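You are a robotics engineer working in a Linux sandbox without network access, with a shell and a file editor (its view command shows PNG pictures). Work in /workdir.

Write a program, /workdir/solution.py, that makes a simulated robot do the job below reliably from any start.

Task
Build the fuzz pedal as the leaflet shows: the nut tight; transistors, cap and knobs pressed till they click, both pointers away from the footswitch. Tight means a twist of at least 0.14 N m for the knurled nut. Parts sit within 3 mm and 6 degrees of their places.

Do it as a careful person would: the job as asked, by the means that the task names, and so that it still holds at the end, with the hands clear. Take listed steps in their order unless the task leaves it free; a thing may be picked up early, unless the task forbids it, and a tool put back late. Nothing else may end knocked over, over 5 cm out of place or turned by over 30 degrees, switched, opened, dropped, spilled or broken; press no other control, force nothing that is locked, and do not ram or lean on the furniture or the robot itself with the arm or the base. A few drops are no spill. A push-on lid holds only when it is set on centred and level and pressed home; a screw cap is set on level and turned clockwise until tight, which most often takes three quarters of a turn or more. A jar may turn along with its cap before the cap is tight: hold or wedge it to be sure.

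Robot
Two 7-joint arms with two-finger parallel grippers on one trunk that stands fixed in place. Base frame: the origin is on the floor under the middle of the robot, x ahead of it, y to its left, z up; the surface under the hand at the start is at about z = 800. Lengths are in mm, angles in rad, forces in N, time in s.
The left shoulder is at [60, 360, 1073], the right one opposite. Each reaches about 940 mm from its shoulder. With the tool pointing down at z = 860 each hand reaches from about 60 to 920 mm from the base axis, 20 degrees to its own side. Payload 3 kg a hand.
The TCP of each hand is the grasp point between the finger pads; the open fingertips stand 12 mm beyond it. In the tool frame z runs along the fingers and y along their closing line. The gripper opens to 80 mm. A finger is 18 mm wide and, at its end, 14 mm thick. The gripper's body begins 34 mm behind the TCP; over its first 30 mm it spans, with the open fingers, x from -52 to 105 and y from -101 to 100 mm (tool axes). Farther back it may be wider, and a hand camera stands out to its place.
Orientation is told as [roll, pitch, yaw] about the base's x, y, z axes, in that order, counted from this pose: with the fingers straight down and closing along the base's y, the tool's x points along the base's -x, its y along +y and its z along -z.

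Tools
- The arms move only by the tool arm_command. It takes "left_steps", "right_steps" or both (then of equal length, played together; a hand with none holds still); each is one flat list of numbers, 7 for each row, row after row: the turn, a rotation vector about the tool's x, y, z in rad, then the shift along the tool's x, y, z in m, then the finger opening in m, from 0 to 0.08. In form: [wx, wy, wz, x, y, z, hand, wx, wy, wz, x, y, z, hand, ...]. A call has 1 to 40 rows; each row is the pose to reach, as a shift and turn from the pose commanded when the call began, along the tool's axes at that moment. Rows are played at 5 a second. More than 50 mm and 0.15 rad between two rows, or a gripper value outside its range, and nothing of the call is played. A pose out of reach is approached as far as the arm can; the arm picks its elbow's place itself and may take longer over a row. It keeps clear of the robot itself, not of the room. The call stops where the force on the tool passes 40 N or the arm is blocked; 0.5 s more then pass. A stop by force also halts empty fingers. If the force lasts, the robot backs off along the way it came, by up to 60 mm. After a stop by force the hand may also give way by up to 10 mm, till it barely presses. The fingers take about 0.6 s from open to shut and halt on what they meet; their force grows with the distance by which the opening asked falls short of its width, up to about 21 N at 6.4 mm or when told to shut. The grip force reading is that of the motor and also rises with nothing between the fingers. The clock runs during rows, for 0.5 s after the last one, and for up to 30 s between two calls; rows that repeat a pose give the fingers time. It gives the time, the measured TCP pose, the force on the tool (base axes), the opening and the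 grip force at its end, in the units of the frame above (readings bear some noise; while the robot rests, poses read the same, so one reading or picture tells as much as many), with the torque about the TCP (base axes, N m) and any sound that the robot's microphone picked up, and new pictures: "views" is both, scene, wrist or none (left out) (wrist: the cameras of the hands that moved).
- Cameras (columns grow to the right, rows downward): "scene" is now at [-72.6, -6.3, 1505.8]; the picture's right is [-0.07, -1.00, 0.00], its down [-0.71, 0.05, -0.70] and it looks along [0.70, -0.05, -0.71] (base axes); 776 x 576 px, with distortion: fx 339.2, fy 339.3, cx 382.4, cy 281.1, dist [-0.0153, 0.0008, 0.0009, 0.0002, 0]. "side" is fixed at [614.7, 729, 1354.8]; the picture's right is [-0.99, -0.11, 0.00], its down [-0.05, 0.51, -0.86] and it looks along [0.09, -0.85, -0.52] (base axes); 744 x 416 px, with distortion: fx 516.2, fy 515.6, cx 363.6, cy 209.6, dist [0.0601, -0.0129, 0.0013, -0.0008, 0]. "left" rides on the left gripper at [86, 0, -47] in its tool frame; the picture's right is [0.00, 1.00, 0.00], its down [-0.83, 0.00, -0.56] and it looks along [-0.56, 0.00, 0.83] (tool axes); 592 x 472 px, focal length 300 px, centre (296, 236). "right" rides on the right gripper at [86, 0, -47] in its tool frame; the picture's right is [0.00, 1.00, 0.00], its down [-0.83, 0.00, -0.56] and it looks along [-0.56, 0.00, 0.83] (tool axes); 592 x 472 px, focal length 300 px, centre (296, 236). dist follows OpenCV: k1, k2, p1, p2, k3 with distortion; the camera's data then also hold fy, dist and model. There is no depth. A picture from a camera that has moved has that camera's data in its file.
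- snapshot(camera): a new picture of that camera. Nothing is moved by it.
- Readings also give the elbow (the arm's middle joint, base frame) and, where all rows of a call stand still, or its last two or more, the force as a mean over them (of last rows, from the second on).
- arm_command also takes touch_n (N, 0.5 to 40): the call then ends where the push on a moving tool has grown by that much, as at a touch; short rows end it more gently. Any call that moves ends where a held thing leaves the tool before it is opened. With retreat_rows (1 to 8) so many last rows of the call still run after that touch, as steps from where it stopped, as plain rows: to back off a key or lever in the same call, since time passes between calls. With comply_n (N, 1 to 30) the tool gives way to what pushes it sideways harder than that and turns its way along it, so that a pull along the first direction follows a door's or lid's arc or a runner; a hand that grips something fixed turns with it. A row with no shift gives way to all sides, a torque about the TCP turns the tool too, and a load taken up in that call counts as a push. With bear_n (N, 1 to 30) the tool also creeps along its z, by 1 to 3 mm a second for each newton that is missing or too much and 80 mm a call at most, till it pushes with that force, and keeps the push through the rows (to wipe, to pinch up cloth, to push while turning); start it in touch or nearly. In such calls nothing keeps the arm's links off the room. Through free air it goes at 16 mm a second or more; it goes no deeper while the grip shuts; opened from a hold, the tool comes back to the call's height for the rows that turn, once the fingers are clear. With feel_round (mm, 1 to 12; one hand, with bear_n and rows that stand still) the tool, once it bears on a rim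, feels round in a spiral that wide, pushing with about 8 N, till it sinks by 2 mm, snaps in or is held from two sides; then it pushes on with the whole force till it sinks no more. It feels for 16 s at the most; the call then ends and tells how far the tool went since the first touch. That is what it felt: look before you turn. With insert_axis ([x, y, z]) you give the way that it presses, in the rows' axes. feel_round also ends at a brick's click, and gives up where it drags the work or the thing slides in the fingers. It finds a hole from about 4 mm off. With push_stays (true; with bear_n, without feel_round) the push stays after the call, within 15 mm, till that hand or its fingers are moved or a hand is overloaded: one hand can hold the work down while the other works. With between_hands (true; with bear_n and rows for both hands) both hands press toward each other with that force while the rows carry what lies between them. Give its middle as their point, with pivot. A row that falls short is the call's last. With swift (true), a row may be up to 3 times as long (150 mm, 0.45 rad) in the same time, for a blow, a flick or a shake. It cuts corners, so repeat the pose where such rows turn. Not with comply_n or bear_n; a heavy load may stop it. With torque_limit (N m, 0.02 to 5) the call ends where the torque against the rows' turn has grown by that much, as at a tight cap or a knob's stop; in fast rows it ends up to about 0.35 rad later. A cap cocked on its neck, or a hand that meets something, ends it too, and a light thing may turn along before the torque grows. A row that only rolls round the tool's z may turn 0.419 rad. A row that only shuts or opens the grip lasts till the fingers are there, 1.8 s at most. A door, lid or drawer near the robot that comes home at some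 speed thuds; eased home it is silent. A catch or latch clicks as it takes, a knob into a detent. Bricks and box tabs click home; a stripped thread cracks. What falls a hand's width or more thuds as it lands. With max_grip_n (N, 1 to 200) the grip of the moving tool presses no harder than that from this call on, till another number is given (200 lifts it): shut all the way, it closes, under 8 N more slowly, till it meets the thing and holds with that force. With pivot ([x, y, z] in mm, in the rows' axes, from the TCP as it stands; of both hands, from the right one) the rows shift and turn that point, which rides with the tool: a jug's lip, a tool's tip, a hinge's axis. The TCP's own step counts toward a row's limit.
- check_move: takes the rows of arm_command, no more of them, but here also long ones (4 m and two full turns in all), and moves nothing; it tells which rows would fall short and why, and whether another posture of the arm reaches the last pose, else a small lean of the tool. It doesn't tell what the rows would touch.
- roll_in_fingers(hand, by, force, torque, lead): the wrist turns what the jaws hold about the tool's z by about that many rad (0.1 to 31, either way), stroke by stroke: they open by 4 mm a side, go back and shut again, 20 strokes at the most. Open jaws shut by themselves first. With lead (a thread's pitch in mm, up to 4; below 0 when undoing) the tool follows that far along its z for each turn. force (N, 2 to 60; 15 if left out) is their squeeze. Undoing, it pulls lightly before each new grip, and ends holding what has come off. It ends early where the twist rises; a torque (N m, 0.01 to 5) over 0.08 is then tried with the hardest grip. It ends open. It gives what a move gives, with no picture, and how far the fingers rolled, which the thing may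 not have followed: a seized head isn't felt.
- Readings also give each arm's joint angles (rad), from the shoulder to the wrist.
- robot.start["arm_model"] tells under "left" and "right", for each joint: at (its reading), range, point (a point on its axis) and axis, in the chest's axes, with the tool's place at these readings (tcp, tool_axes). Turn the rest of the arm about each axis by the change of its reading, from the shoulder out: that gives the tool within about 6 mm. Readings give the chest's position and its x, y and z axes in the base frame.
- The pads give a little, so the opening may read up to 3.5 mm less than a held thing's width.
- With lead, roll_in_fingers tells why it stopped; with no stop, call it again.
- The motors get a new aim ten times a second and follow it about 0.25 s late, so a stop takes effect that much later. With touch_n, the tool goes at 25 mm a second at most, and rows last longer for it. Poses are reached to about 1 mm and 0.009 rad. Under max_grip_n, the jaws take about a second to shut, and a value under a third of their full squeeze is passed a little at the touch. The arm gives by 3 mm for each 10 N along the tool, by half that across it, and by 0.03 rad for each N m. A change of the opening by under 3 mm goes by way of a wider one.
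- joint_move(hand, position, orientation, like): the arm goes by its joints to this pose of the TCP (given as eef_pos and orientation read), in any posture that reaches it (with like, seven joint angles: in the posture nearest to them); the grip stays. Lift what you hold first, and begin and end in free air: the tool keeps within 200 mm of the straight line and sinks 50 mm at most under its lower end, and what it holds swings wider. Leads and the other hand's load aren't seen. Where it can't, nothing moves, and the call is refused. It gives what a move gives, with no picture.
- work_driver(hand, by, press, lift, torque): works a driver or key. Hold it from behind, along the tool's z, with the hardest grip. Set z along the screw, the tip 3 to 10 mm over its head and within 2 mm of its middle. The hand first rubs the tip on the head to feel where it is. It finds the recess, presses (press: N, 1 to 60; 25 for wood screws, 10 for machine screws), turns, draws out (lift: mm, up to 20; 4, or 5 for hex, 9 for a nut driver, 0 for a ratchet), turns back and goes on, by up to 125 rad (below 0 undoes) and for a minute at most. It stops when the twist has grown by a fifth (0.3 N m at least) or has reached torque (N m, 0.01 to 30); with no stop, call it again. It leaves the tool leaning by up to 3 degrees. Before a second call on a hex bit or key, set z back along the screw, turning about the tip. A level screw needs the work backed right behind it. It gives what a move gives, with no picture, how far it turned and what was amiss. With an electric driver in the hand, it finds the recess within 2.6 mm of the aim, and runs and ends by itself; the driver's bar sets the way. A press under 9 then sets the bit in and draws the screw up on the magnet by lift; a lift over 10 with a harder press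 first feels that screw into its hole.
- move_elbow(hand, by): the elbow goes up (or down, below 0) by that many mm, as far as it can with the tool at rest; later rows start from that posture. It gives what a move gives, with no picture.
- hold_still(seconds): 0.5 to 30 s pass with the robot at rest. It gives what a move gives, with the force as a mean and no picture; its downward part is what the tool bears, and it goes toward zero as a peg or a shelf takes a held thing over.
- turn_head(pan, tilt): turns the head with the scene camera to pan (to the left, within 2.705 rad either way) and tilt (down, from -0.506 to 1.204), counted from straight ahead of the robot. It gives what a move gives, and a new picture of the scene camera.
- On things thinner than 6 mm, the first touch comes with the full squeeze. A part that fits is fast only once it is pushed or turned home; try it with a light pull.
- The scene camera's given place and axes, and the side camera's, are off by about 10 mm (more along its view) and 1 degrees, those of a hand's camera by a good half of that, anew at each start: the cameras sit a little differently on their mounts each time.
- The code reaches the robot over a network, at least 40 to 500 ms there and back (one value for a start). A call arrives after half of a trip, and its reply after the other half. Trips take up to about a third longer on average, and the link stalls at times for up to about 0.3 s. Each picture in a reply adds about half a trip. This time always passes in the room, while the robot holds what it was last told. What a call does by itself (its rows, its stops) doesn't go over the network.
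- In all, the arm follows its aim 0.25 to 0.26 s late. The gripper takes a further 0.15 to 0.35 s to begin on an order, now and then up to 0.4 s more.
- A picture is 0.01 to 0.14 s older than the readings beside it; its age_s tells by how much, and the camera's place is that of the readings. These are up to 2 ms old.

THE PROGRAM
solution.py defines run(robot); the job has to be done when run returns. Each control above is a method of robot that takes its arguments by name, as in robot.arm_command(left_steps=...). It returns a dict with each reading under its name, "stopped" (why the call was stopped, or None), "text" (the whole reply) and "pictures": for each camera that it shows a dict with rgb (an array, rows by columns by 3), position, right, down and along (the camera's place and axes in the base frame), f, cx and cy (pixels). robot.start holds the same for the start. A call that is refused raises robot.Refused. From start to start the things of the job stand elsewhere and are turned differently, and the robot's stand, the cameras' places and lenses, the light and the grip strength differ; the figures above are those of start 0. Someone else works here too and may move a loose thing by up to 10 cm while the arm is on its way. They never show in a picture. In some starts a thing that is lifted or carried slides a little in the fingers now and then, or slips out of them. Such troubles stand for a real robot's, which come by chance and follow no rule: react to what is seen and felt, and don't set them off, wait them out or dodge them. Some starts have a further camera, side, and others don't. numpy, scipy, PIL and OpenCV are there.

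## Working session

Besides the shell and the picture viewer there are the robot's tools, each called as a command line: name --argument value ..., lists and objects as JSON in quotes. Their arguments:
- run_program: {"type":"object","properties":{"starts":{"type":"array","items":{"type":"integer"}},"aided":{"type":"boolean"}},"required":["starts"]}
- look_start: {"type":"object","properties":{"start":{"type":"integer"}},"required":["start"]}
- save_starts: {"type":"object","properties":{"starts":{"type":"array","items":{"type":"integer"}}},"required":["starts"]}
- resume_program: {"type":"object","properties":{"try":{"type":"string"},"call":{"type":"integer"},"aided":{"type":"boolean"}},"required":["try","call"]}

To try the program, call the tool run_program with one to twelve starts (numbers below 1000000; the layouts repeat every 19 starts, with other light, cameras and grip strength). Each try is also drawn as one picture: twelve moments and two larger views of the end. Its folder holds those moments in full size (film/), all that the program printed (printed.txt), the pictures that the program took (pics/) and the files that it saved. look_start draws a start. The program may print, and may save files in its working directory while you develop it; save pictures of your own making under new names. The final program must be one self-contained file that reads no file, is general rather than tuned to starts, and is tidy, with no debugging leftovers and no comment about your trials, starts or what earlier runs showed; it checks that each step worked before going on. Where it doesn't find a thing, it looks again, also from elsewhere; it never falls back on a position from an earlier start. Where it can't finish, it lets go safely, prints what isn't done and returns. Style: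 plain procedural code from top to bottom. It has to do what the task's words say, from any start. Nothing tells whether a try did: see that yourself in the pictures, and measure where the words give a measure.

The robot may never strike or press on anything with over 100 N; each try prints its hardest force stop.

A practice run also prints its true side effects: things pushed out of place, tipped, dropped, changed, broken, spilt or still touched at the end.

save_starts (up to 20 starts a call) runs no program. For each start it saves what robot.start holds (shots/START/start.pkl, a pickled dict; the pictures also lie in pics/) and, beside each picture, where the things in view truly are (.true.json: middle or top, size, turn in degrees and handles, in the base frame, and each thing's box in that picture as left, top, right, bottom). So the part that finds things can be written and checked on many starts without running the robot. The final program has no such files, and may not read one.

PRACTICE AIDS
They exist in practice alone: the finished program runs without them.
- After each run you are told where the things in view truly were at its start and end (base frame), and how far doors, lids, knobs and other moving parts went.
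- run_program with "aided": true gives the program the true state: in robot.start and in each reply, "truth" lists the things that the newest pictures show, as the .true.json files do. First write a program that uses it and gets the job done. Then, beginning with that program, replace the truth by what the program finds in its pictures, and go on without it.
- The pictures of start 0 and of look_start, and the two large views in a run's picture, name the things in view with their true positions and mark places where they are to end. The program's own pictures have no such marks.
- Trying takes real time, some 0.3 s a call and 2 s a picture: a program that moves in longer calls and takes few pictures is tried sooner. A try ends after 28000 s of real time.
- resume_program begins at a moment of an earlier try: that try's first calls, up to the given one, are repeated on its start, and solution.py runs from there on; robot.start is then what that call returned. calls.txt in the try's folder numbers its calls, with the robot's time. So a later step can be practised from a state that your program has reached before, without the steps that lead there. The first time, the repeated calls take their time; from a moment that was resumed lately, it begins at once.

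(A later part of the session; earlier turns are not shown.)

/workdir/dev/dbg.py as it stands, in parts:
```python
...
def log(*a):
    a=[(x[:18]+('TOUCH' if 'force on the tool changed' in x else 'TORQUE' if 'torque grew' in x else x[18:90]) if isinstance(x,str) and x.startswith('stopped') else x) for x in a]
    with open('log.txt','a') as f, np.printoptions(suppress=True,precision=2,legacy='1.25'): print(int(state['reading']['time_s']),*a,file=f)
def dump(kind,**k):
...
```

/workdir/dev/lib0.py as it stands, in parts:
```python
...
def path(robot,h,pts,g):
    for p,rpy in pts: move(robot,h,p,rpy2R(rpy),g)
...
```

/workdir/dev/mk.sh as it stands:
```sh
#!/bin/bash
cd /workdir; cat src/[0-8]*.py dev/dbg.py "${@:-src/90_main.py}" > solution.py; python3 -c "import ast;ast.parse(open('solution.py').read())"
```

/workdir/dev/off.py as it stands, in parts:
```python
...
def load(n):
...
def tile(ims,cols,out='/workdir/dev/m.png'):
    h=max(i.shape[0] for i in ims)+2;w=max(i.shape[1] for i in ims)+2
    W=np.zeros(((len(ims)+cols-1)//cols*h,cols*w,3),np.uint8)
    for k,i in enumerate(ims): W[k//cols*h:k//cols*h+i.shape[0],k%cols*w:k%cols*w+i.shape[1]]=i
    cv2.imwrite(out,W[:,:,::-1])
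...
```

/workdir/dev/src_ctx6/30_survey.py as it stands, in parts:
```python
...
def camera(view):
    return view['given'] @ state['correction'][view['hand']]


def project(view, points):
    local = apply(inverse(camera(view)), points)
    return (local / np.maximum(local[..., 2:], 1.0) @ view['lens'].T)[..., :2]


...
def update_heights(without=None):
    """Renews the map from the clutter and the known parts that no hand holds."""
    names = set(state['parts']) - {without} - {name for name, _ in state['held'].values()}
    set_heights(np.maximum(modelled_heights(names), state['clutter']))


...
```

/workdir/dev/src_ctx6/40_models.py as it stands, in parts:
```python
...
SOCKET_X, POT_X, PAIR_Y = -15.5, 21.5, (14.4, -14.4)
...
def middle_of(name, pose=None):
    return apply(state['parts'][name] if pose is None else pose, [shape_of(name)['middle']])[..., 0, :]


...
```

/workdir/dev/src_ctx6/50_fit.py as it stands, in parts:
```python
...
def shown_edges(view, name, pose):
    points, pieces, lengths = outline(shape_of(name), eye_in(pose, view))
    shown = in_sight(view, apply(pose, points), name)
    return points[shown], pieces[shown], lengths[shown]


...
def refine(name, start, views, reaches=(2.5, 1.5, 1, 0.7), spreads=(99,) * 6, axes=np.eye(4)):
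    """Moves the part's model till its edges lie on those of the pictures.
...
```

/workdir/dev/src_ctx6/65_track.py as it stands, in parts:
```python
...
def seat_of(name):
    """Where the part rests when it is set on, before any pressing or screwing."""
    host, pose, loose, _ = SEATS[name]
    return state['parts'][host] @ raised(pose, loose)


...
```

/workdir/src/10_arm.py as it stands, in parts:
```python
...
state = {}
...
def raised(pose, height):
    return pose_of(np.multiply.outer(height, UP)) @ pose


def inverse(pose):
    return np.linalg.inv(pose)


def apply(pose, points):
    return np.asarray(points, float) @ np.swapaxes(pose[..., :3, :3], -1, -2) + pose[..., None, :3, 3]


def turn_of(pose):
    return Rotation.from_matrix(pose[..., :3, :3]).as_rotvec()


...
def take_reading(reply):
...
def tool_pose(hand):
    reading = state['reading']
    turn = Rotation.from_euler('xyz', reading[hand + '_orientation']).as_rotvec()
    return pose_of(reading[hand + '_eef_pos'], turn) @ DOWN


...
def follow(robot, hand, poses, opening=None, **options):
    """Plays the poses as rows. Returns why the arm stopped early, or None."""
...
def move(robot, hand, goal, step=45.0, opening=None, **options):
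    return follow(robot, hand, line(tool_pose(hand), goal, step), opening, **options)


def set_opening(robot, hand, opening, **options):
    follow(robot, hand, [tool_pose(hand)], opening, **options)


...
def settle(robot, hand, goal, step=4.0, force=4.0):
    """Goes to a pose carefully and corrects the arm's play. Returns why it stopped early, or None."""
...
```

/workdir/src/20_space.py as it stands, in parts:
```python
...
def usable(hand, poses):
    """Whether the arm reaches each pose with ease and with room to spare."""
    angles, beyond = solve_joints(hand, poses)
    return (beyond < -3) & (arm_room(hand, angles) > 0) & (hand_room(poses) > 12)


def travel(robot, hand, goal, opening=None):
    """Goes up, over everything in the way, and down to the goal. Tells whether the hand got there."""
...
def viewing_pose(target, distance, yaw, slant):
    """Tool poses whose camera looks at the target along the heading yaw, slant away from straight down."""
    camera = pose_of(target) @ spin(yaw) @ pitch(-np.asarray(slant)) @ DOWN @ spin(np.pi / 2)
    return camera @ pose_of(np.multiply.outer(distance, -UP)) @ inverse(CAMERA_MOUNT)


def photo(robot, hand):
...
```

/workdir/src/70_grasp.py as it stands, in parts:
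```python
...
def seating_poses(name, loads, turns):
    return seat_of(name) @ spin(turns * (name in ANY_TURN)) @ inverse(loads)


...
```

View /workdir/runs/030_start0/film.png

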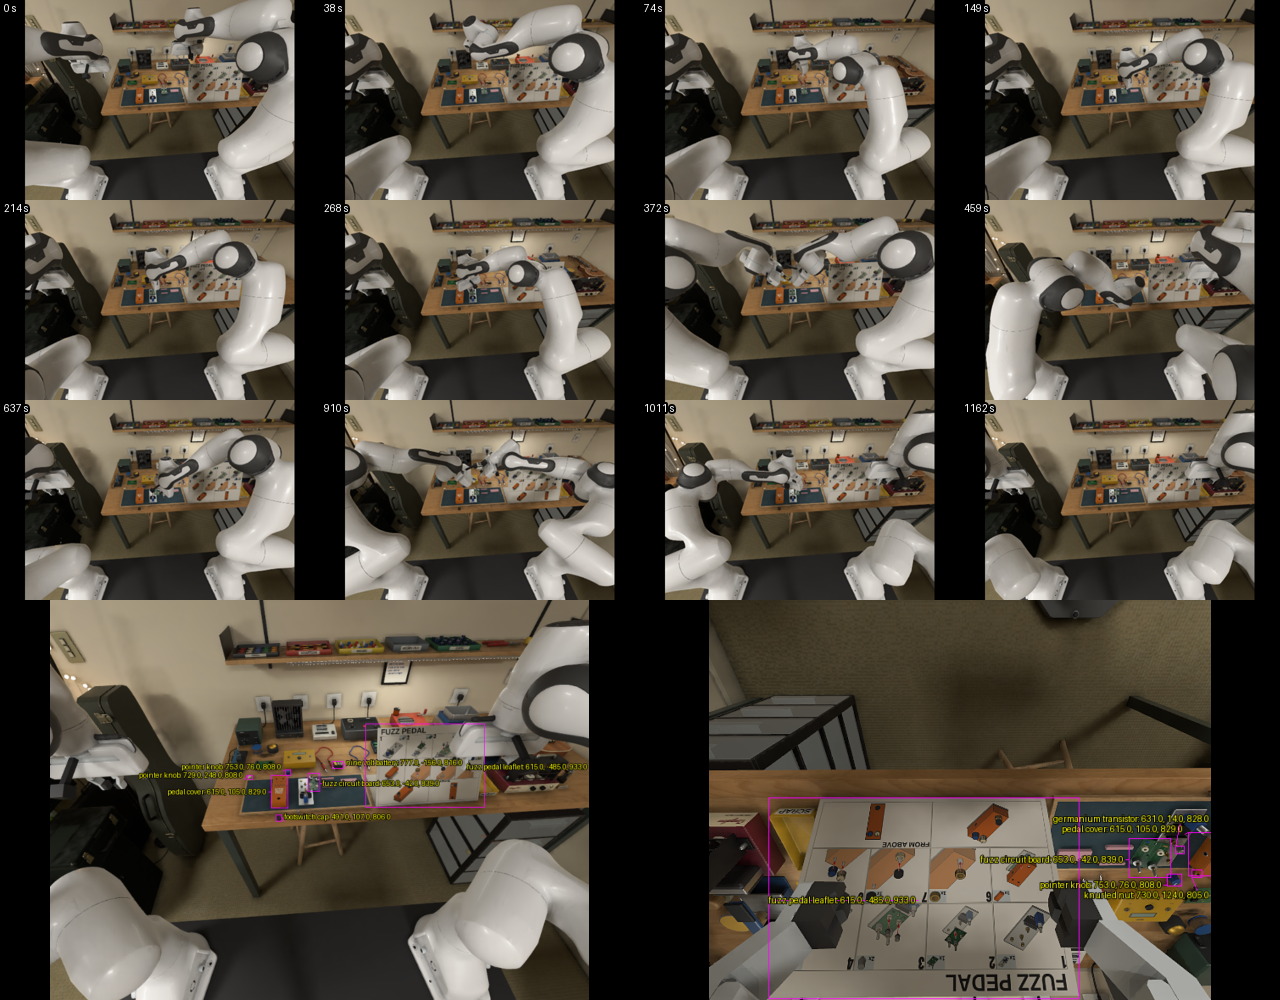

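```bash
cd /workdir; cat >> dev/off.py <<'E'
import gzip
def undump(f):
    d=pickle.load(gzip.open(f,'rb'))
    def fat(x):
        if isinstance(x,list): return [fat(y) for y in x]
        if isinstance(x,dict) and 'jpg' in x: return {**x,'rgb':np.ascontiguousarray(cv2.imdecode(x['jpg'],1)[:,:,::-1])}
        return x
    state.clear(); state.update(d['state']); state['clutter']=np.kron(state['clutter']/10,np.ones((2,2))).astype(np.float32); state['doubts']=[]; state['random']=np.random.default_rng(0)
    d={k:fat(v) for k,v in d.items()}
    if 'pairs' in d: d['views']=sum(d['pairs'],[])
    return d
def dfile(run,k): return glob.glob(f'/workdir/runs/{run}/d{k:03d}_*.pkl')[0]
def draw2(v,items,centre,r,size=400):
    mid=project(v,[centre])[0]; s=size/2/(r*300/np.linalg.norm(camera(v)[:3,3]-centre))
    M=np.array([[-s,0,size/2+s*mid[0]],[0,-s,size/2+s*mid[1]]])
    im=cv2.warpAffine(v['rgb'],M,(size,size),flags=cv2.INTER_CUBIC); im=(255*(im/255.)**0.8).astype(np.uint8)
    for name,pose in items:
        for p in project(v,apply(pose,shown_edges(v,name,pose)[0]))@M[:,:2].T+M[:,2]:
            x,y=np.round(p).astype(int)
            if 0<=x<size and 0<=y<size: im[y:y+2,x:x+2]=(255,0,255)
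    return im
E
cat > dev/v.py <<'E'
# v.py run radius size cols k[:view]...
exec(open('/workdir/dev/off.py').read())
run,r,size,cols=sys.argv[1],float(sys.argv[2]),int(sys.argv[3]),int(sys.argv[4]); ims=[]
run=glob.glob(f'/workdir/runs/*{run}')[-1].split('/')[-1] if not os.path.exists(f'/workdir/runs/{run}') else run
for a in sys.argv[5:]:
    k,*w=a.split(':'); d=undump(dfile(run,int(k))); name=d['name']
    items=[(n,p) for n,p in state['parts'].items() if n not in(name,'mat')]+[(name,d['pose'])]
    for i in ([int(x) for x in w] or range(len(d['views']))): ims.append(draw2(d['views'][i],items,middle_of(name,d['pose']),r,size))
tile(ims,cols)
E
python3 dev/v.py 030_start0 28 400 3 9 10 11 19 20 21; cd runs/030_start0; grep -v 'spot\|dump' log.txt | sed 's/stopped in row \([0-9]*\).*as far along as the tool got/TOUCH\1/' | cut -c1-200 | sed -n '131,300p' | grep -v 'assembly shift\|entry None\|in hand' | head -40
```

```text
645   grip right 4.2 3.9 4.2
647   meeting [554.27 -27.46 990.26  -0.    -0.     0.  ] 0.1 0.0
658   travel right stopped in row 26 (right hand): the held thing left the tool; the commanded pose is now the measured one 1.7 [554. -39. 994.] [-0.96  1.22  1.49  2.23 -0.85  0.59 -0.66] [ 0.45  0.1
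671   offered [[0.02, -0.44, 0.9], [6.57, 4.43, 6.54]] [ 2.900e-01  3.000e-02 -7.453e+01]
690  locate transistor 1 [572.4 -87.4 875.7] tilt 91 yaw 34.6 [   0.23    0.   -142.78] off [ 0.2 -0.1  3.4] TRUE [603.0, -171.0, 818.0] y-69 t95
690  plan transistor 1 None
790  locate transistor 1 [ 603.  -170.6  817.1] tilt 94 yaw 115.8 [  0.71   0.85 216.17] off [0.1 0.5 0.1] TRUE [603.0, -171.0, 818.0] y-69 t95
790  plan transistor 1 ('left', 'rest', np.float64(3.9), 16, 30, 4)
813   over transistor 1 [ 0.72  0.83 50.37] 0.57
819   down None 0.98
822   grip left 16 16.5 18.4
824   set down transistor 1 [-4.990e+01 -8.498e+01 -1.950e+00  1.000e-02] 0.4 90
856  locate transistor 1 [568.2 -85.6 816.7] tilt 90 yaw 71.9 [  0.69   0.85 213.  ] off [ 0.4  0.4 -1.1] TRUE [568.0, -86.0, 817.0] y-93 t94
856  plan transistor 1 ('left', 'pass', np.float64(2.3), 4.2, 18, 0)
875   over transistor 1 [ 0.62  0.69 38.76] 0.73
881   down None 1.0
883   grip left 4.2 4.1 6.1
885   meeting [595.74 -24.36 989.69   0.    -0.     0.  ] 0.1 0.0
910   offered [[-0.08, -0.01, 1.0], [-0.43, 0.07, -0.05]] [  0.76   0.82 219.53]
920   taking None 0.54
923   grip right 9.2 9.2 13.5
931   seating transistor 1 [-3.24] 0.0
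941   lowered None [-0.61  0.1   1.15] [-0.7, 0.0, 0.1] ['thud'] TRUE [631.0, 14.0, 841.0] y-1 t2
961  assembly 0.67 [615.2  -1.  811.8] -0.3 TRUE [615.0, -1.0, 846.0] y-90 t0
961  inspect transistor 1 [-1.8  0.9  0.6] [  4.3  -3.5 164.1] [  0.46   0.92 158.32] TRUE [631.0, 14.0, 828.0] y-1 t0
975  locate transistor 1 [630.9  12.9 839.6] tilt 0 yaw 168.3 [  0.44   0.76 114.98] off [ 0.3 -0.4 -0.3] TRUE [631.0, 14.0, 828.0] y-1 t0
975  plan transistor 1 ('left', 'seat', np.float64(0.1), 9.2, 23, 0)
985   over transistor 1 [ 0.37  0.9  33.27] 0.58
990   down None 1.18
993   grip left 9.2 0.0 0.0
1010  locate transistor 1 [630.9  13.6 840. ] tilt 0 yaw 153.0 [  0.39   0.89 134.13] off [-0.   0.7  0.4] TRUE [631.0, 14.0, 828.0] y-1 t0
1010  plan transistor 1 None
1123  locate transistor 1 [636.7 -48.9 817.8] tilt 0 yaw -143.0 [  0.48   0.72 114.64] off [-0.2 -0.7 -0.3] TRUE [631.0, 14.0, 828.0] y-1 t0
1123  plan transistor 1 ('left', 'seat', np.float64(1.3), 9.2, 19, 7)
1143   over transistor 1 [ 0.45  0.46 10.16] 0.07
1149   down None 1.03
1152   grip left 9.2 11.2 20.0
```

View /workdir/dev/m.png

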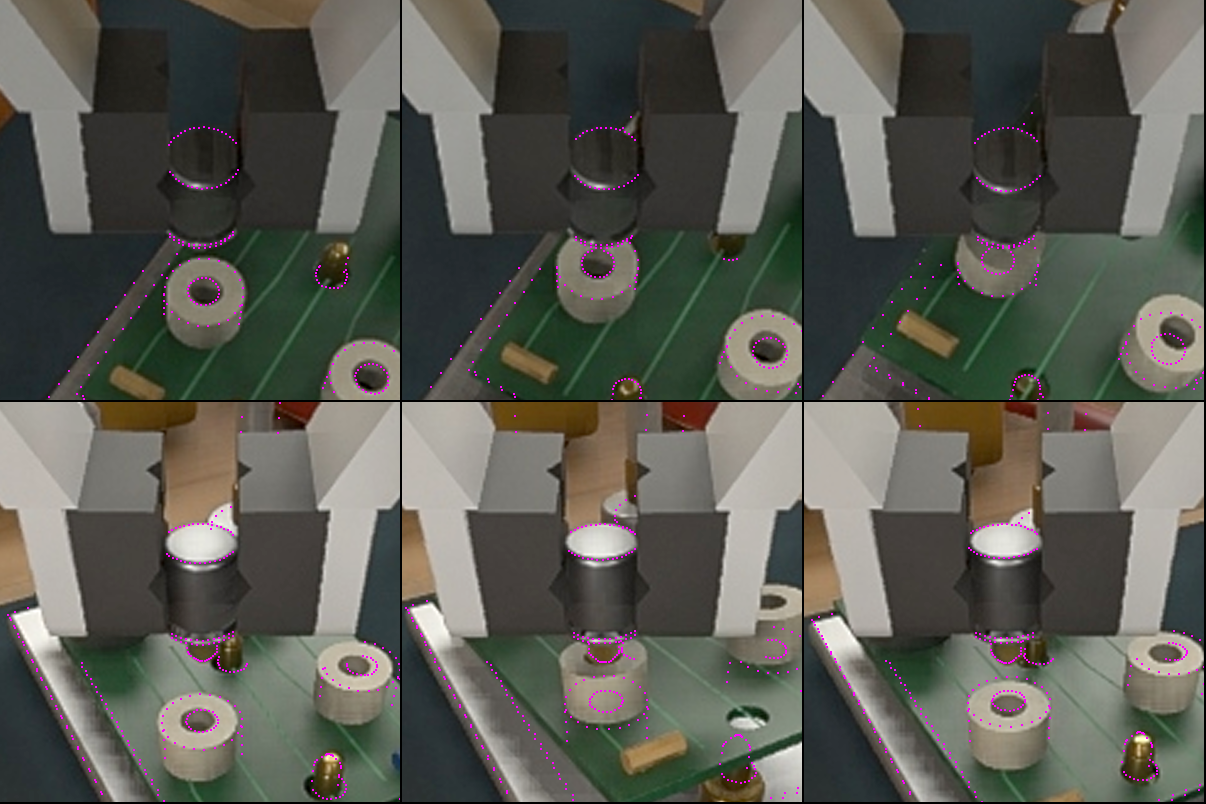

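```bash
cd /workdir/runs; grep -l "transistor" 0*/printed.txt | tr '\n' ' '; for r in $(ls -d 00[5-9]* 01[0-2]*); do echo == $r; grep -v '^\s*runin\|^right_\|^left_\|^chest\|^head' $r/printed.txt | cut -c1-170 | head -22; done | head -130
```

```text
008_start0/printed.txt 009_start0/printed.txt 010_start0/printed.txt 011_start0/printed.txt 030_start0/printed.txt == 005_start0
[520.6, -42.3, 1183.8] [ 520.          -42.7718021  1184.67931839]
[519.7, 100.7, 1140.1] [-1.576, 0.002, -0.002]
every row is in reach
{'stopped': None, 'text': 'left hand would fall short: row 1 (row 1: the arm is stretched; short by 268.0 mm and 0.0 rad; no clear posture reaches the last pose from here
== 006_start0
  fine 0 [-0.9  1.2  0.1] [ 2.  5. -7.]
  fine 1 [0.1 0.4 0.1] [ 2. -4.  2.]
  fine 2 [ 0.2 -0.8  0. ] [ 0. -4.  2.]
  fine 3 [-0.2  0.4  0.3] [2. 5. 2.]
  fine 4 [-0.1 -0.8  0.2] [2. 5. 2.]
(array([-0.1, -0.8,  0.2]), array([2., 5., 2.]))
  fine 0 [1.1 0.6 0.6] [-9. -4.  2.]
  fine 1 [-0.5 -0.8 -1.1] [-0. -3. -8.]
  fine 2 [0.  0.4 0.4] [2. 6. 2.]
  fine 3 [-0.2  0.4 -0.5] [ 0. -3.  2.]
  fine 4 [-0.4 -0.1 -1.2] [ 0. -3.  2.]
grip t 21.0 [660.5, -99.7, 828.8] [0.0, 0.003, -3.14] F [-0.2, -0.6, -0.4] T [0.02, 0.01, -0.02] w 47.0 21.4 []
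lift t 21.8 [660.9, -100.2, 839.2] [0.0, 0.003, -3.14] F [0.1, 0.3, -0.3] T [0.03, 0.03, 0.03] w 47.0 20.9 []
lift t 22.6 [661.0, -100.6, 849.4] [0.0, 0.003, -3.14] F [-0.7, -0.3, -1.1] T [-0.01, -0.03, 0.0] w 47.0 20.8 []
lift t 23.4 [660.7, -100.6, 858.8] [0.0, 0.003, -3.14] F [0.3, -0.5, -1.0] T [-0.02, 0.02, 0.0] w 47.0 20.9 []
   TRUE fuzz circuit board [660.0, -100.0, 871.0] -90.0 0 [851.0, 891.0]
   TRUE pedal work board [615.0, 0.0, 810.0] -90.0 0 [800.0, 820.0]
  fine 0 [ 0.4 -1.1  0.3] [ 0.  0. -2.]
  fine 1 [-0.1  0.7  0.2] [2. 0. 0.]
  fine 2 [0.  0.6 0.2] [2. 0. 0.]
  fine 3 [-0.2 -0.6  0.1] [2. 0. 0.]
  fine 4 [0.1 0.7 0. ] [-7. -0.  0.]
== 007_start0
(0, 0.3, 0) (0, 0, 0) -> [0. 0. 0.] [0. 0. 0.] [0. 0. 0. 0. 0. 0. 0.]
(0, 0.3, 0) (0, 0, 0) -> [0. 0. 0.] [0. 0. 0.] [0. 0. 0. 0. 0. 0. 0.]
(0, 0.3, 0) (0, 0, 0) -> [0.  1.  0.2] [0. 0. 0.] [ 2.  2.  0. -3.  0.  1.  2.]
(0, -0.3, 0) (0, 0, 0) -> [ 0.   0.  -0.1] [0. 0. 0.] [0. 0. 0. 0. 0. 0. 0.]
(0, -0.3, 0) (0, 0, 0) -> [ 1.2 -1.2  0.1] [0. 0. 0.] [-2.  0.  0. -2.  0.  0. -2.]
(0, -0.3, 0) (0, 0, 0) -> [-0.1  0.   0. ] [0. 0. 0.] [0. 0. 0. 0. 0. 0. 0.]
(0, 0.1, 0) (0, 0, 0) -> [-1.3  0.3 -0.1] [0. 0. 0.] [ 0. -2.  1.  5.  0. -1.  2.]
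(0, 0.1, 0) (0, 0, 0) -> [ 0.4 -0.2 -0.1] [0. 0. 0.] [ 0.  2. -1. -2.  0.  0. -2.]
(0, -0.1, 0) (0, 0, 0) -> [0. 0. 0.] [0. 0. 0.] [0. 0. 0. 0. 0. 0. 0.]
(0, 0, 0) (0, 0, 0) -> [0. 0. 0.] [0. 0. 0.] [0. 0. 0. 0. 0. 0. 0.]
(0, 0, 0) (0, 0, 0) -> [0. 0. 0.] [0. 0. 0.] [0. 0. 0. 0. 0. 0. 0.]
(0.3, 0, 0) (0, 0, 0) -> [0.  0.1 0. ] [0. 0. 0.] [0. 0. 0. 0. 0. 0. 0.]
(0.3, 0, 0) (0, 0, 0) -> [ 0.9 -0.2 -0.2] [0. 0. 0.] [ 0.  1.  0. -3. -1.  1. -2.]
(0.3, 0, 0) (0, 0, 0) -> [0. 0. 0.] [0. 0. 0.] [0. 0. 0. 0. 0. 0. 2.]
(-0.3, 0, 0) (0, 0, 0) -> [0.1 0.  0. ] [0. 0. 0.] [0. 0. 0. 0. 0. 0. 0.]
(-0.3, 0, 0) (0, 0, 0) -> [-0.1  0.1  0. ] [0. 0. 0.] [0. 0. 0. 0. 0. 0. 0.]
(0, 0, -2) (0, 0, 0) -> [-0.8  0.  -1.9] [0. 0. 0.] [ 0.  0.  0.  3.  0. -5.  2.]
(0, 0, -2) (0, 0, 0) -> [-0.1  0.1 -2.1] [0. 0. 0.] [ 2.  4. -2.  2. -2. -2.  0.]
(0, 0, -2) (0, 0, 0) -> [ 0.1 -0.2 -2.1] [0. 0. 0.] [ 0.  3. -2.  0. -2. -3.  2.]
(0, 0.3, -2) (0, 0, 0) -> [ 0.   0.2 -2.1] [0. 0. 0.] [ 2.  4. -2.  0. -2. -4.  0.]
(0, -0.3, -2) (0, 0, 0) -> [ 0.7  0.1 -1.3] [0. 0. 0.] [ 2.  3.  0. -3. -1. -1.  0.]
(0, 0.3, -2) (0, 0, 0) -> [ 0.1 -0.2 -2.3] [0. 0. 0.] [ 0.  4. -1.  0. -2. -4.  1.]
== 008_start0
at t 57.9 [508.8, 31.7, 824.5] [-0.002, 0.002, 0.003] F [-0.4, 0.1, 0.7] T [-0.01, -0.01, -0.01] w 24.1 0.0 ['stops so far: 1, the hardest at 40 N', 'stopped in row 2 (ri
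grip t 59.3 [508.8, 31.8, 824.5] [-0.002, 0.002, 0.003] F [-0.9, -0.4, -0.9] T [0.0, 0.04, 0.01] w 8.1 21.0 ['stops so far: 1, the hardest at 40 N']
lift t 61.3 [509.6, 32.3, 914.1] [-0.002, 0.002, 0.003] F [-0.1, -0.4, 0.7] T [0.02, -0.01, -0.01] w 8.1 21.3 ['stops so far: 1, the hardest at 40 N']
   TRUE germanium transistor [556.0, -246.0, 820.0] 81.0 0 [812.0, 829.0]
   TRUE germanium transistor [510.0, 32.0, 898.0] 86.0 0 [890.0, 907.0]
down t 74.7 [631.7, 15.0, 857.3] [0.0, 0.0, 0.004] F [0.2, 0.1, 1.4] T [0.03, 0.01, 0.0] w 8.4 21.4 ['stops so far: 1, the hardest at 40 N', "stopped in row 1 (right hand
   TRUE germanium transistor [556.0, -246.0, 820.0] 81.0 0 [812.0, 829.0]
   TRUE germanium transistor [632.0, 15.0, 843.0] 81.0 1 [834.0, 851.0]
bear3 t 78.5 [631.5, 15.6, 857.2] [0.0, 0.0, 0.004] F [0.0, 1.2, 3.6] T [0.0, 0.01, 0.02] w 8.4 21.0 ['stops so far: 1, the hardest at 40 N']
bear6 t 80.7 [631.6, 15.8, 857.1] [0.002, -0.002, 0.004] F [-1.1, 1.4, 5.7] T [-0.01, 0.03, 0.01] w 8.4 20.9 ['stops so far: 1, the hardest at 40 N']
bear10 t 82.9 [631.9, 16.8, 856.3] [0.004, -0.004, 0.005] F [-1.8, 3.0, 9.1] T [-0.01, -0.03, 0.01] w 8.4 21.1 ['stops so far: 1, the hardest at 40 N']
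bear15 t 85.1 [632.3, 17.9, 855.4] [0.002, -0.007, 0.005] F [0.2, 2.8, 14.0] T [-0.09, -0.05, 0.02] w 8.4 21.2 ['stops so far: 1, the hardest at 40 N']
pull t 85.9 [632.2, 18.0, 855.4] [0.003, -0.007, 0.005] F [1.2, 4.2, 12.5] T [-0.02, -0.07, 0.05] w 8.4 21.1 ['stops so far: 1, the hardest at 40 N']
open t 88.4 [632.0, 17.8, 855.2] [0.003, -0.007, 0.005] F [0.3, 0.7, -0.9] T [0.01, 0.01, 0.0] w 20.5 0.1 ['stops so far: 1, the hardest at 40 N']
   TRUE fuzz circuit board [653.0, 5.0, 853.0] -76.0 14 [823.0, 883.0]
   TRUE germanium transistor [556.0, -246.0, 820.0] 81.0 0 [812.0, 829.0]
   TRUE germanium transistor [634.0, 12.0, 850.0] 82.0 10 [840.0, 859.0]
   TRUE pedal work board [615.0, 0.0, 810.0] -90.0 0 [800.0, 820.0]
== 009_start0
board t 48.7 [648.6, 0.7, 840.3] [0.0, -0.002, -3.135] F [0.8, -0.1, 0.5] T [0.02, -0.02, -0.03] w 13.4 0.1 ['stopped in row 4 (right hand): TOUCH']
bear10 t 50.9 [649.0, 0.9, 840.2] [-0.001, 0.002, -3.135] F [-2.7, 0.5, 9.3] T [0.0, 0.04, 0.0] w 13.4 0.0 []
bear25 t 53.1 [649.3, 1.0, 840.0] [-0.002, 0.005, -3.134] F [-6.2, -5.3, 25.5] T [-0.08, 0.11, 0.03] w 13.4 0.0 []
   TRUE fuzz circuit board [648.0, 1.0, 846.0] -90.0 0 [826.0, 866.0]
   TRUE pedal base [615.0, 0.0, 846.0] -90.0 0 [812.0, 880.0]
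at t 63.8 [509.2, 32.4, 825.8] [-0.002, -0.001, -0.002] F [-0.7, 0.0, -0.2] T [0.0, 0.0, 0.03] w 23.7 0.2 []
grip t 65.0 [509.2, 32.5, 825.9] [-0.002, -0.002, 0.009] F [-0.1, 0.1, 0.3] T [-0.01, 0.03, 0.02] w 8.0 20.6 []
lift t 66.2 [508.8, 32.1, 915.6] [-0.004, 0.0, 0.007] F [0.2, -0.3, -0.5] T [-0.03, -0.01, 0.0] w 8.0 21.2 []
   TRUE germanium transistor [556.0, -246.0, 820.0] 81.0 0 [812.0, 829.0]
   TRUE germanium transistor [508.0, 32.0, 898.0] 86.0 3 [890.0, 907.0]
down t 74.5 [630.7, 14.2, 861.0] [-0.002, -0.002, 0.0] F [-0.7, -0.1, 0.4] T [-0.01, 0.03, 0.01] w 8.0 21.4 []
down t 75.3 [630.8, 14.8, 859.8] [-0.002, -0.002, 0.0] F [0.1, 1.2, 2.2] T [0.01, 0.0, 0.01] w 7.9 21.0 []
down t 76.5 [630.6, 14.7, 858.4] [-0.002, -0.002, 0.0] F [0.6, 0.5, 0.3] T [-0.01, 0.01, -0.02] w 7.9 20.8 ['stopped in row 1 (right hand): TOUCH']
   TRUE fuzz circuit board [647.0, 1.0, 847.0] -90.0 5 [824.0, 870.0]
   TRUE germanium transistor [556.0, -246.0, 820.0] 81.0 0 [812.0, 829.0]
   TRUE germanium transistor [631.0, 14.0, 841.0] 84.0 4 [833.0, 850.0]
bear3 t 80.2 [630.3, 14.8, 857.6] [0.0, -0.002, 0.0] F [0.8, 2.7, 1.8] T [0.09, -0.02, -0.03] w 7.9 21.5 []
   TRUE fuzz circuit board [646.0, 5.0, 849.0] -90.0 14 [821.0, 876.0]
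   TRUE germanium transistor [556.0, -246.0, 820.0] 81.0 0 [812.0, 829.0]
   TRUE germanium transistor [631.0, 15.0, 840.0] 84.0 4 [831.0, 849.0]
bear6 t 82.6 [630.5, 15.0, 856.6] [0.0, -0.003, 0.0] F [-0.4, 1.1, 6.3] T [0.05, 0.01, -0.01] w 7.9 21.2 []
   TRUE fuzz circuit board [646.0, 6.0, 849.0] -90.0 18 [820.0, 878.0]
== 010_start0
s_tr [489.  32. 863.] [488.7, 31.4, 862.4]
s_cap [471. 107. 861.] [470.4, 108.3, 861.4]
at t 69.3 [508.8, 32.3, 824.5] [0.002, -0.001, 0.0] F [0.2, -0.4, 0.0] T [0.02, 0.02, 0.0] w 23.4 0.2 []
grip t 71.3 [508.7, 31.9, 824.8] [0.002, -0.001, 0.0] F [0.4, -0.4, -0.1] T [-0.03, -0.05, 0.01] w 9.0 4.0 []
lift t 72.5 [509.0, 31.7, 913.6] [0.002, 0.0, 0.0] F [-0.2, 0.7, -1.0] T [-0.01, 0.02, 0.01] w 7.9 20.9 []
   TRUE germanium transistor [556.0, -246.0, 820.0] 81.0 0 [812.0, 829.0]
   TRUE germanium transistor [509.0, 31.0, 898.0] 86.0 0 [889.0, 906.0]
down t 83.7 [631.9, 14.1, 861.3] [0.003, -0.005, -0.002] F [-0.5, 0.2, 0.3] T [0.03, -0.03, -0.02] w 7.9 20.7 []
down t 84.5 [631.9, 14.5, 860.4] [0.003, -0.005, 0.0] F [-0.7, -0.2, 0.8] T [0.02, 0.03, 0.01] w 7.9 21.4 []
down t 85.3 [632.0, 14.4, 859.7] [0.003, -0.005, 0.0] F [0.1, 0.0, 1.1] T [-0.02, 0.0, 0.03] w 7.9 21.2 []
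down t 86.1 [631.8, 14.8, 859.0] [0.003, -0.005, 0.0] F [-0.2, -0.7, 1.6] T [-0.04, -0.01, 0.0] w 7.9 20.8 []
down t 86.9 [632.0, 14.8, 858.4] [0.003, -0.005, 0.0] F [-1.0, -0.4, 2.1] T [-0.03, 0.02, -0.05] w 7.9 20.9 []
down t 87.7 [631.8, 15.0, 857.5] [0.003, -0.005, 0.0] F [0.0, -0.2, 2.7] T [0.01, 0.0, 0.02] w 8.2 21.1 []
down t 88.5 [631.8, 15.1, 857.0] [0.003, -0.005, 0.0] F [-0.3, 0.1, 3.5] T [0.0, 0.02, 0.04] w 8.2 21.1 []
down t 89.3 [631.9, 15.2, 855.9] [0.003, -0.005, 0.0] F [-0.6, 0.1, 4.7] T [0.01, 0.0, 0.02] w 8.2 21.0 []
down t 90.4 [631.8, 15.1, 855.6] [0.003, -0.005, 0.0] F [-0.6, 0.7, 1.3] T [0.0, 0.02, 0.05] w 8.2 20.9 ['stopped in row 1 (right hand): TOUCH']
   TRUE fuzz circuit board [646.0, 4.0, 848.0] -90.0 10 [822.0, 873.0]
   TRUE germanium transistor [556.0, -246.0, 820.0] 81.0 0 [812.0, 829.0]
   TRUE germanium transistor [632.0, 15.0, 840.0] 83.0 2 [831.0, 849.0]
open t 93.5 [631.5, 15.1, 855.8] [0.003, -0.005, 0.0] F [0.4, -0.2, -0.7] T [-0.03, 0.01, -0.03] w 20.3 0.0 []
   TRUE fuzz circuit board [647.0, 0.0, 846.0] -89.0 0 [826.0, 866.0]
   TRUE germanium transistor [556.0, -246.0, 820.0] 81.0 0 [812.0, 829.0]
== 011_start0
at t 109.3 [556.2, -246.1, 839.6] [-0.008, -0.347, -1.566] F [-0.5, -1.0, 0.5] T [0.03, -0.04, 0.0] w 24.5 0.1 ['stopped in row 2 (right hand): TOUCH']
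grip t 111.3 [556.3, -246.1, 839.5] [-0.008, -0.347, -1.566] F [-0.1, -0.4, 0.7] T [0.02, 0.02, 0.01] w 0.1 16.5 []
lift t 112.5 [556.0, -245.8, 929.3] [-0.005, -0.349, -1.564] F [-1.2, -0.4, 0.2] T [-0.03, 0.0, 0.04] w 0.1 16.2 []
   TRUE germanium transistor [594.0, -163.0, 818.0] 159.0 95 [809.0, 826.0]
   TRUE germanium transistor [632.0, 13.0, 841.0] 83.0 11 [831.0, 851.0]
   TRUE germanium transistor [594.0, -163.0, 818.0] 159.0 95 [809.0, 826.0]
   TRUE germanium transistor [632.0, 13.0, 841.0] 83.0 11 [831.0, 851.0]
down t 126.0 [633.2, -13.8, 851.4] [0.0, -0.353, 0.005] F [-0.5, 0.7, -0.5] T [-0.03, 0.01, -0.02] w 0.1 16.5 []
   TRUE fuzz circuit board [647.0, 0.0, 846.0] -90.0 0 [826.0, 866.0]
   TRUE germanium transistor [594.0, -163.0, 818.0] 159.0 95 [809.0, 826.0]
   TRUE germanium transistor [632.0, 13.0, 841.0] 83.0 11 [831.0, 851.0]
open t 128.8 [633.3, -13.9, 851.5] [0.0, -0.353, 0.007] F [0.2, -1.1, -0.2] T [0.0, -0.02, 0.0] w 17.9 0.0 []
   TRUE fuzz circuit board [647.0, 0.0, 846.0] -90.0 0 [826.0, 866.0]
```

```bash
cd /workdir; awk '{print}' runs/030_start0/calls.txt | grep -n '' | sed -n '150,175p' | cut -c1-140; head -3 runs/030_start0/calls.txt
```

```text
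150:150 271.8 s arm_command
151:151 273.6 s arm_command
152:152 274.8 s arm_command
153:153 274.8 s snapshot
154:154 276.3 s arm_command
155:155 277.1 s arm_command
156:156 278.1 s arm_command
157:157 278.9 s arm_command
158:158 280.8 s arm_command
159:159 282.0 s arm_command
160:160 282.1 s snapshot
161:161 283.6 s arm_command
162:162 285.2 s arm_command
163:163 286.4 s arm_command
164:164 286.5 s snapshot
165:165 287.8 s arm_command
166:166 288.6 s arm_command
167:167 289.4 s arm_command
168:168 291.4 s arm_command
169:169 292.6 s arm_command
170:170 292.7 s snapshot
171:171 294.5 s arm_command
172:172 295.5 s arm_command
173:173 297.9 s arm_command
174:174 303.1 s arm_command
175:175 304.9 s arm_command
1 0.9 s arm_command
2 1.7 s arm_command
3 4.6 s arm_command
```

```bash
cd /workdir; sed -n '126,138p' runs/030_start0/calls.txt; cat >> dev/dbg.py <<'E'
def restore(robot,f):
    import gzip
    d=pickle.load(gzip.open(f,'rb')); state.clear(); state.update(d['state']); state['clutter']=np.kron(state['clutter']/10,np.ones((2,2))).astype(np.float32)
    state['doubts']=[]; state['random']=np.random.default_rng(0); take_reading(robot.start); update_heights(); return d
E
cat > dev/main_x.py <<'E'

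def show(robot,tag,h='right',o='left'):
    name='transistor 1'
    r=take_reading(robot.hold_still(seconds=1)); F=r[h+'_mean force']
    v=[photo(robot,o),photo(robot,h)]
    b=refine('board',state['parts']['board'],v,(6,4,2.5,1.5,1,.7),(3,3,3,.3,.1,.1)); state['parts']['board']=b
    t=refine(name,state['parts'][name],v,(4,2.5,1.5,1,.7),(2,2,2,.2,.2,.01)); state['parts'][name]=t
    rel=inverse(b)@t
    log(tag,'F',F,'tool',tool_pose(h)[:3,3].round(1),'board',np.degrees(turn_of(b)).round(1),b[:3,3].round(1),'tr',t[:3,3].round(1),np.degrees(t[:2,2]).round(1),'rel',(rel[:3,3]-[SOCKET_X,14.4,8]).round(1),np.degrees(rel[:2,2]).round(1),state['sounds'])
    dump('x',name=name,views=v,pose=t)
def run(robot):
    restore(robot,'/workdir/runs/030_start0/d009_held_transistor1.pkl')
    h='right'; name,load=state['held'][h]
    goal=seating_poses(name,load,np.array([0.71]))[0]
    tgt=seat_of(name)[:3,3]+[0,0,3]
    state['parts'].pop('cover'); 
    P=viewing_pose(tgt,125,-1.9,0.95)
    log(usable('left',P[None]),travel(robot,'left',raised(P,60),80)); log(move(robot,'left',P,10,touch_n=5))
    settle(robot,h,raised(goal,6),3); show(robot,'6')
    for k in range(11):
        follow(robot,h,[raised(tool_pose(h),-0.6)]); show(robot,k)
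        if state['reading'][h+'_mean force'][2]>2.5: break
    state['held'].pop(h); set_opening(robot,h,17); show(robot,'open')
    move(robot,h,raised(tool_pose(h),25),8); show(robot,'up')
E
dev/mk.sh dev/main_x.py
```

```text
126 244.3 s arm_command
127 245.1 s arm_command
128 247.1 s arm_command
129 248.4 s arm_command
130 250.5 s arm_command
131 251.5 s arm_command
132 254.3 s arm_command
133 254.4 s snapshot
134 256.1 s arm_command
135 256.9 s arm_command
136 257.7 s arm_command
137 258.6 s arm_command
138 260.4 s arm_command
```

resume_program --try "030_start0" --call 133

```text
start 0: the program ran to its end; ended at 279 s after 29 calls; force stops 0; side effects: none; picture: runs/031_start0/film.png
truly, at the start (base frame, mm): fuzz circuit board middle [659.0, -100.0, 840.0], turned -90.0 degrees; nine volt battery middle [777.0, -156.0, 816.0], turned -79.0 degrees; pedal cover middle [615.0, 105.0, 829.0], turned -90.0 degrees; germanium transistor middle [556.0, -246.0, 820.0], turned 81.0 degrees; germanium transistor middle [509.0, 32.0, 808.0], turned 86.0 degrees; knurled nut middle [730.0, 124.0, 805.0], turned 60.0 degrees; footswitch cap middle [491.0, 107.0, 806.0], turned 45.0 degrees; pointer knob middle [729.0, 248.0, 808.0], turned -48.0 degrees; pointer knob middle [753.0, 76.0, 808.0], turned -98.0 degrees; jack plug middle [768.0, -260.0, 807.0], turned -90.0 degrees; jack plug middle [768.0, -300.0, 807.0], turned -90.0 degrees; fuzz pedal leaflet middle [615.0, -485.0, 933.0], turned -90.0 degrees; jack plug middle [776.0, -133.0, 807.0], turned -74.0 degrees; jack plug middle [765.0, -95.0, 807.0], turned -74.0 degrees; cell tester middle [800.0, -420.0, 814.0], turned -90.0 degrees; pedal base middle [615.0, 0.0,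 846.0], turned -90.0 degrees
truly, at the end (base frame, mm): fuzz circuit board middle [647.0, 0.0, 846.0], turned -89.0 degrees; nine volt battery middle [777.0, -156.0, 816.0], turned -79.0 degrees; pedal cover middle [615.0, 105.0, 829.0], turned -90.0 degrees; germanium transistor middle [629.0, 11.0, 843.0], turned 27.0 degrees; germanium transistor middle [509.0, 32.0, 808.0], turned 86.0 degrees; knurled nut middle [730.0, 124.0, 805.0], turned 60.0 degrees; footswitch cap middle [491.0, 107.0, 806.0], turned 45.0 degrees; pointer knob middle [729.0, 248.0, 808.0], turned -48.0 degrees; pointer knob middle [753.0, 76.0, 808.0], turned -98.0 degrees; pedal base middle [615.0, 0.0, 846.0], turned -90.0 degrees; pedal work board middle [615.0, 0.0, 810.0], turned -90.0 degrees; cable tester test button middle [812.0, 20.0, 842.0], slid to -0.0 (shut 0.0, open 3.0); jack plug middle [765.0, -95.0, 807.0], turned -74.0 degrees; cable tester in socket middle [822.0, -30.0, 841.0], turned to 0.0 degrees (shut 0.0, open 30.0); cable tester out socket middle [822.0, 70.0, 841.0], turned to 0.0 degrees (shut 0.0, open 30.0); cable tester middle [830.0, 20.0, 820.0], turned -90.0 degrees
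truly, parts that move: cable tester out socket turns from 0 (shut) to 30 (open) degrees: 0 at the start, 0 to 0 on the way, 0 at the end; cable tester test button slides from 0 (shut) to 3 (open) mm: -0 at the start, -0 to -0 on the way, -0 at the end; cable tester in socket turns from 0 (shut) to 30 (open) degrees: 0 at the start, 0 to 0 on the way, 0 at the end
```

```bash
cd /workdir; grep -v dump runs/031_start0/log.txt; ls runs/031_start0/*.pkl | wc -l; python3 dev/v.py 031_start0 22 300 4 1:0 2:0 3:0 4:0 5:0 6:0 7:0 8:0
```

```text
257   travel left None 137.3 [633.  18. 953.] [-0.04  0.25  0.4   1.92  0.25  0.98 -1.38] [ 0.47  0.47  0.    1.76  0.45  0.92 -1.71]
257 [False] False
258 None
262 6 F [-0.01, 0.08, -0.04] tool [633.5  15.  857.7] board [-0.3 -0.2  0.5] [646.9  -0.2 826.4] tr [629.   12.8 835.9] [4.2 0.8] rel [-2.3 -1.3  1.7] [4.4 0.4] []
266 0 F [-0.16, 0.08, 1.67] tool [633.7  14.8 857. ] board [-0.8 -0.3  0.5] [646.9  -0.2 826.4] tr [630.   13.4 835.1] [-1.  -1.9] rel [-1.3 -0.8  1. ] [-0.7 -2.7] []
269 1 F [-0.25, -0.01, 1.53] tool [633.7  14.8 857. ] board [-1.  -0.3  0.5] [646.9  -0.2 826.5] tr [630.1  12.2 835. ] [-0.9  2.5] rel [-1.2 -2.   0.9] [-0.6  1.5] []
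272 2 F [-0.04, 0.21, 2.59] tool [633.8  14.8 856.8] board [-3.2 -0.8  0.4] [647.   -0.4 826.6] tr [629.   12.3 835.2] [5.9 4. ] rel [-2.3 -2.   1.6] [6.6 0.7] []
275 open F [0.18, 0.17, 0.02] tool [633.7  14.8 856. ] board [-1.2 -0.1  0.5] [646.9  -0.3 826.3] tr [630.8  12.2 833.6] [ 0.3 -1. ] rel [-0.5 -1.8 -0.4] [ 0.4 -2.2] []
279 up F [0.03, 0.1, -0.05] tool [633.6  14.7 880.7] board [-0.2  0.3  0.5] [647.   -0.4 826.2] tr [629.8  11.  834.9] [-1.3  0.3] rel [-1.6 -2.9  0.7] [-1.6  0.2] []
6Traceback (most recent call last):
  File "/workdir/dev/v.py", line 6, in <module>
    k,*w=a.split(':'); d=undump(dfile(run,int(k))); name=d['name']
                                ~~~~~^^^^^^^^^^^^
  File "<string>", line 70, in dfile
IndexError: list index out of range
```

View /workdir/dev/m.png

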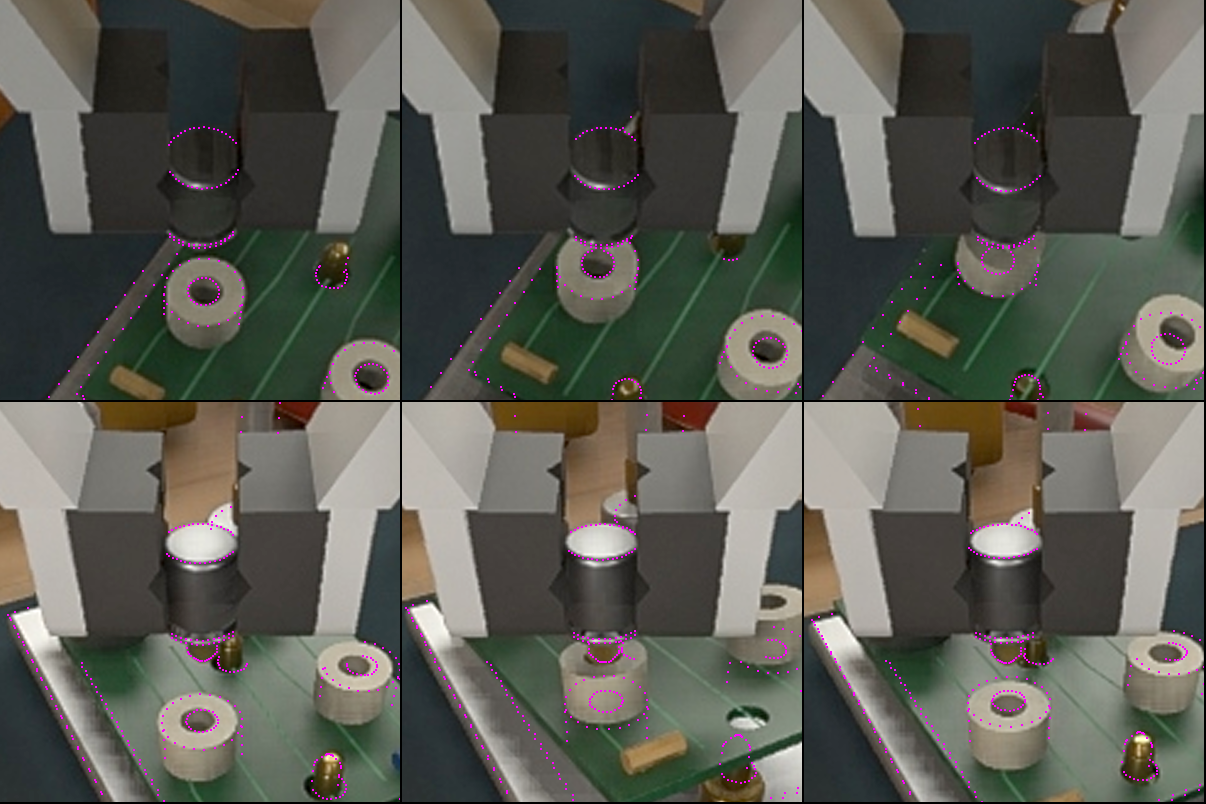

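```bash
cd /workdir; python3 dev/v.py 031_start0 22 300 4 1 2 4 5 6
```

```text
(no output)
```

View /workdir/dev/m.png

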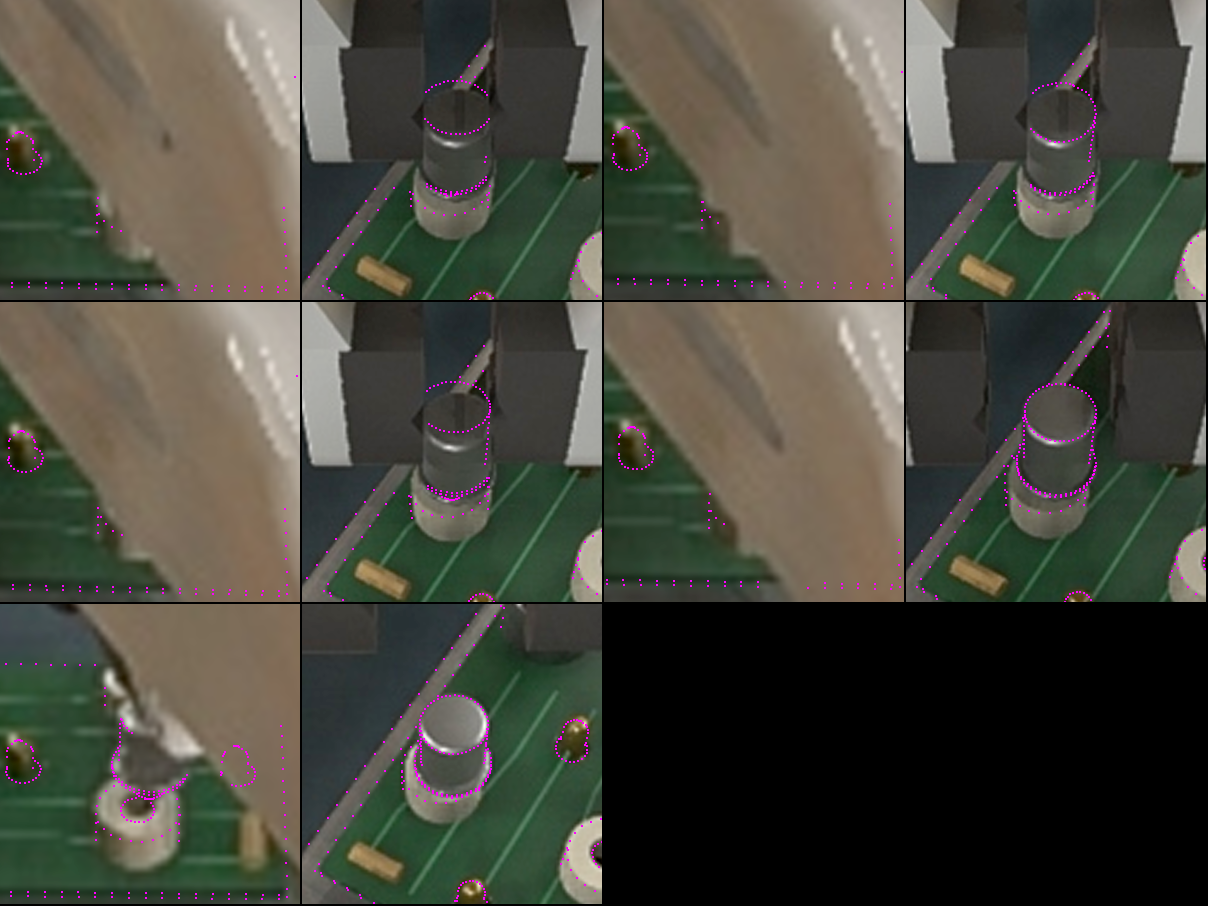

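```bash
cd /workdir; ls runs/031_start0/pics | head -5; cat runs/031_start0/calls.txt | sed -n '130,142p'; ls runs/030_start0/pics | grep -n . | sed -n '45,52p'; python3 - <<'E'
import cv2,glob,numpy as np
exec(open('/workdir/dev/off.py').read())
a=undump(dfile('030_start0',9))['views'][0]['rgb']
fs=sorted(glob.glob('runs/031_start0/pics/*right.png'))[:2]; print(fs)
ims=[a]+[cv2.imread(f)[:,:,::-1] for f in fs]
tile([cv2.resize(i[20:180,216:376],None,fx=2.5,fy=2.5,interpolation=cv2.INTER_CUBIC) for i in ims],3)
E
```

```text
158_right.json
158_right.png
167_left.json
167_left.png
168_right.json
130 248.7 s arm_command
131 249.8 s arm_command
132 252.5 s arm_command
133 252.6 s snapshot
134 256.6 s arm_command
135 257.4 s arm_command
136 258.2 s arm_command
137 259.6 s arm_command
138 260.5 s arm_command
139 261.3 s arm_command
140 262.9 s hold_still
141 263.0 s snapshot
142 263.1 s snapshot
45:053_right.json
46:053_right.png
47:056_right.json
48:056_right.png
49:060_left.json
50:060_left.png
51:062_left.json
52:062_left.png
['runs/031_start0/pics/158_right.png', 'runs/031_start0/pics/168_right.png']
```

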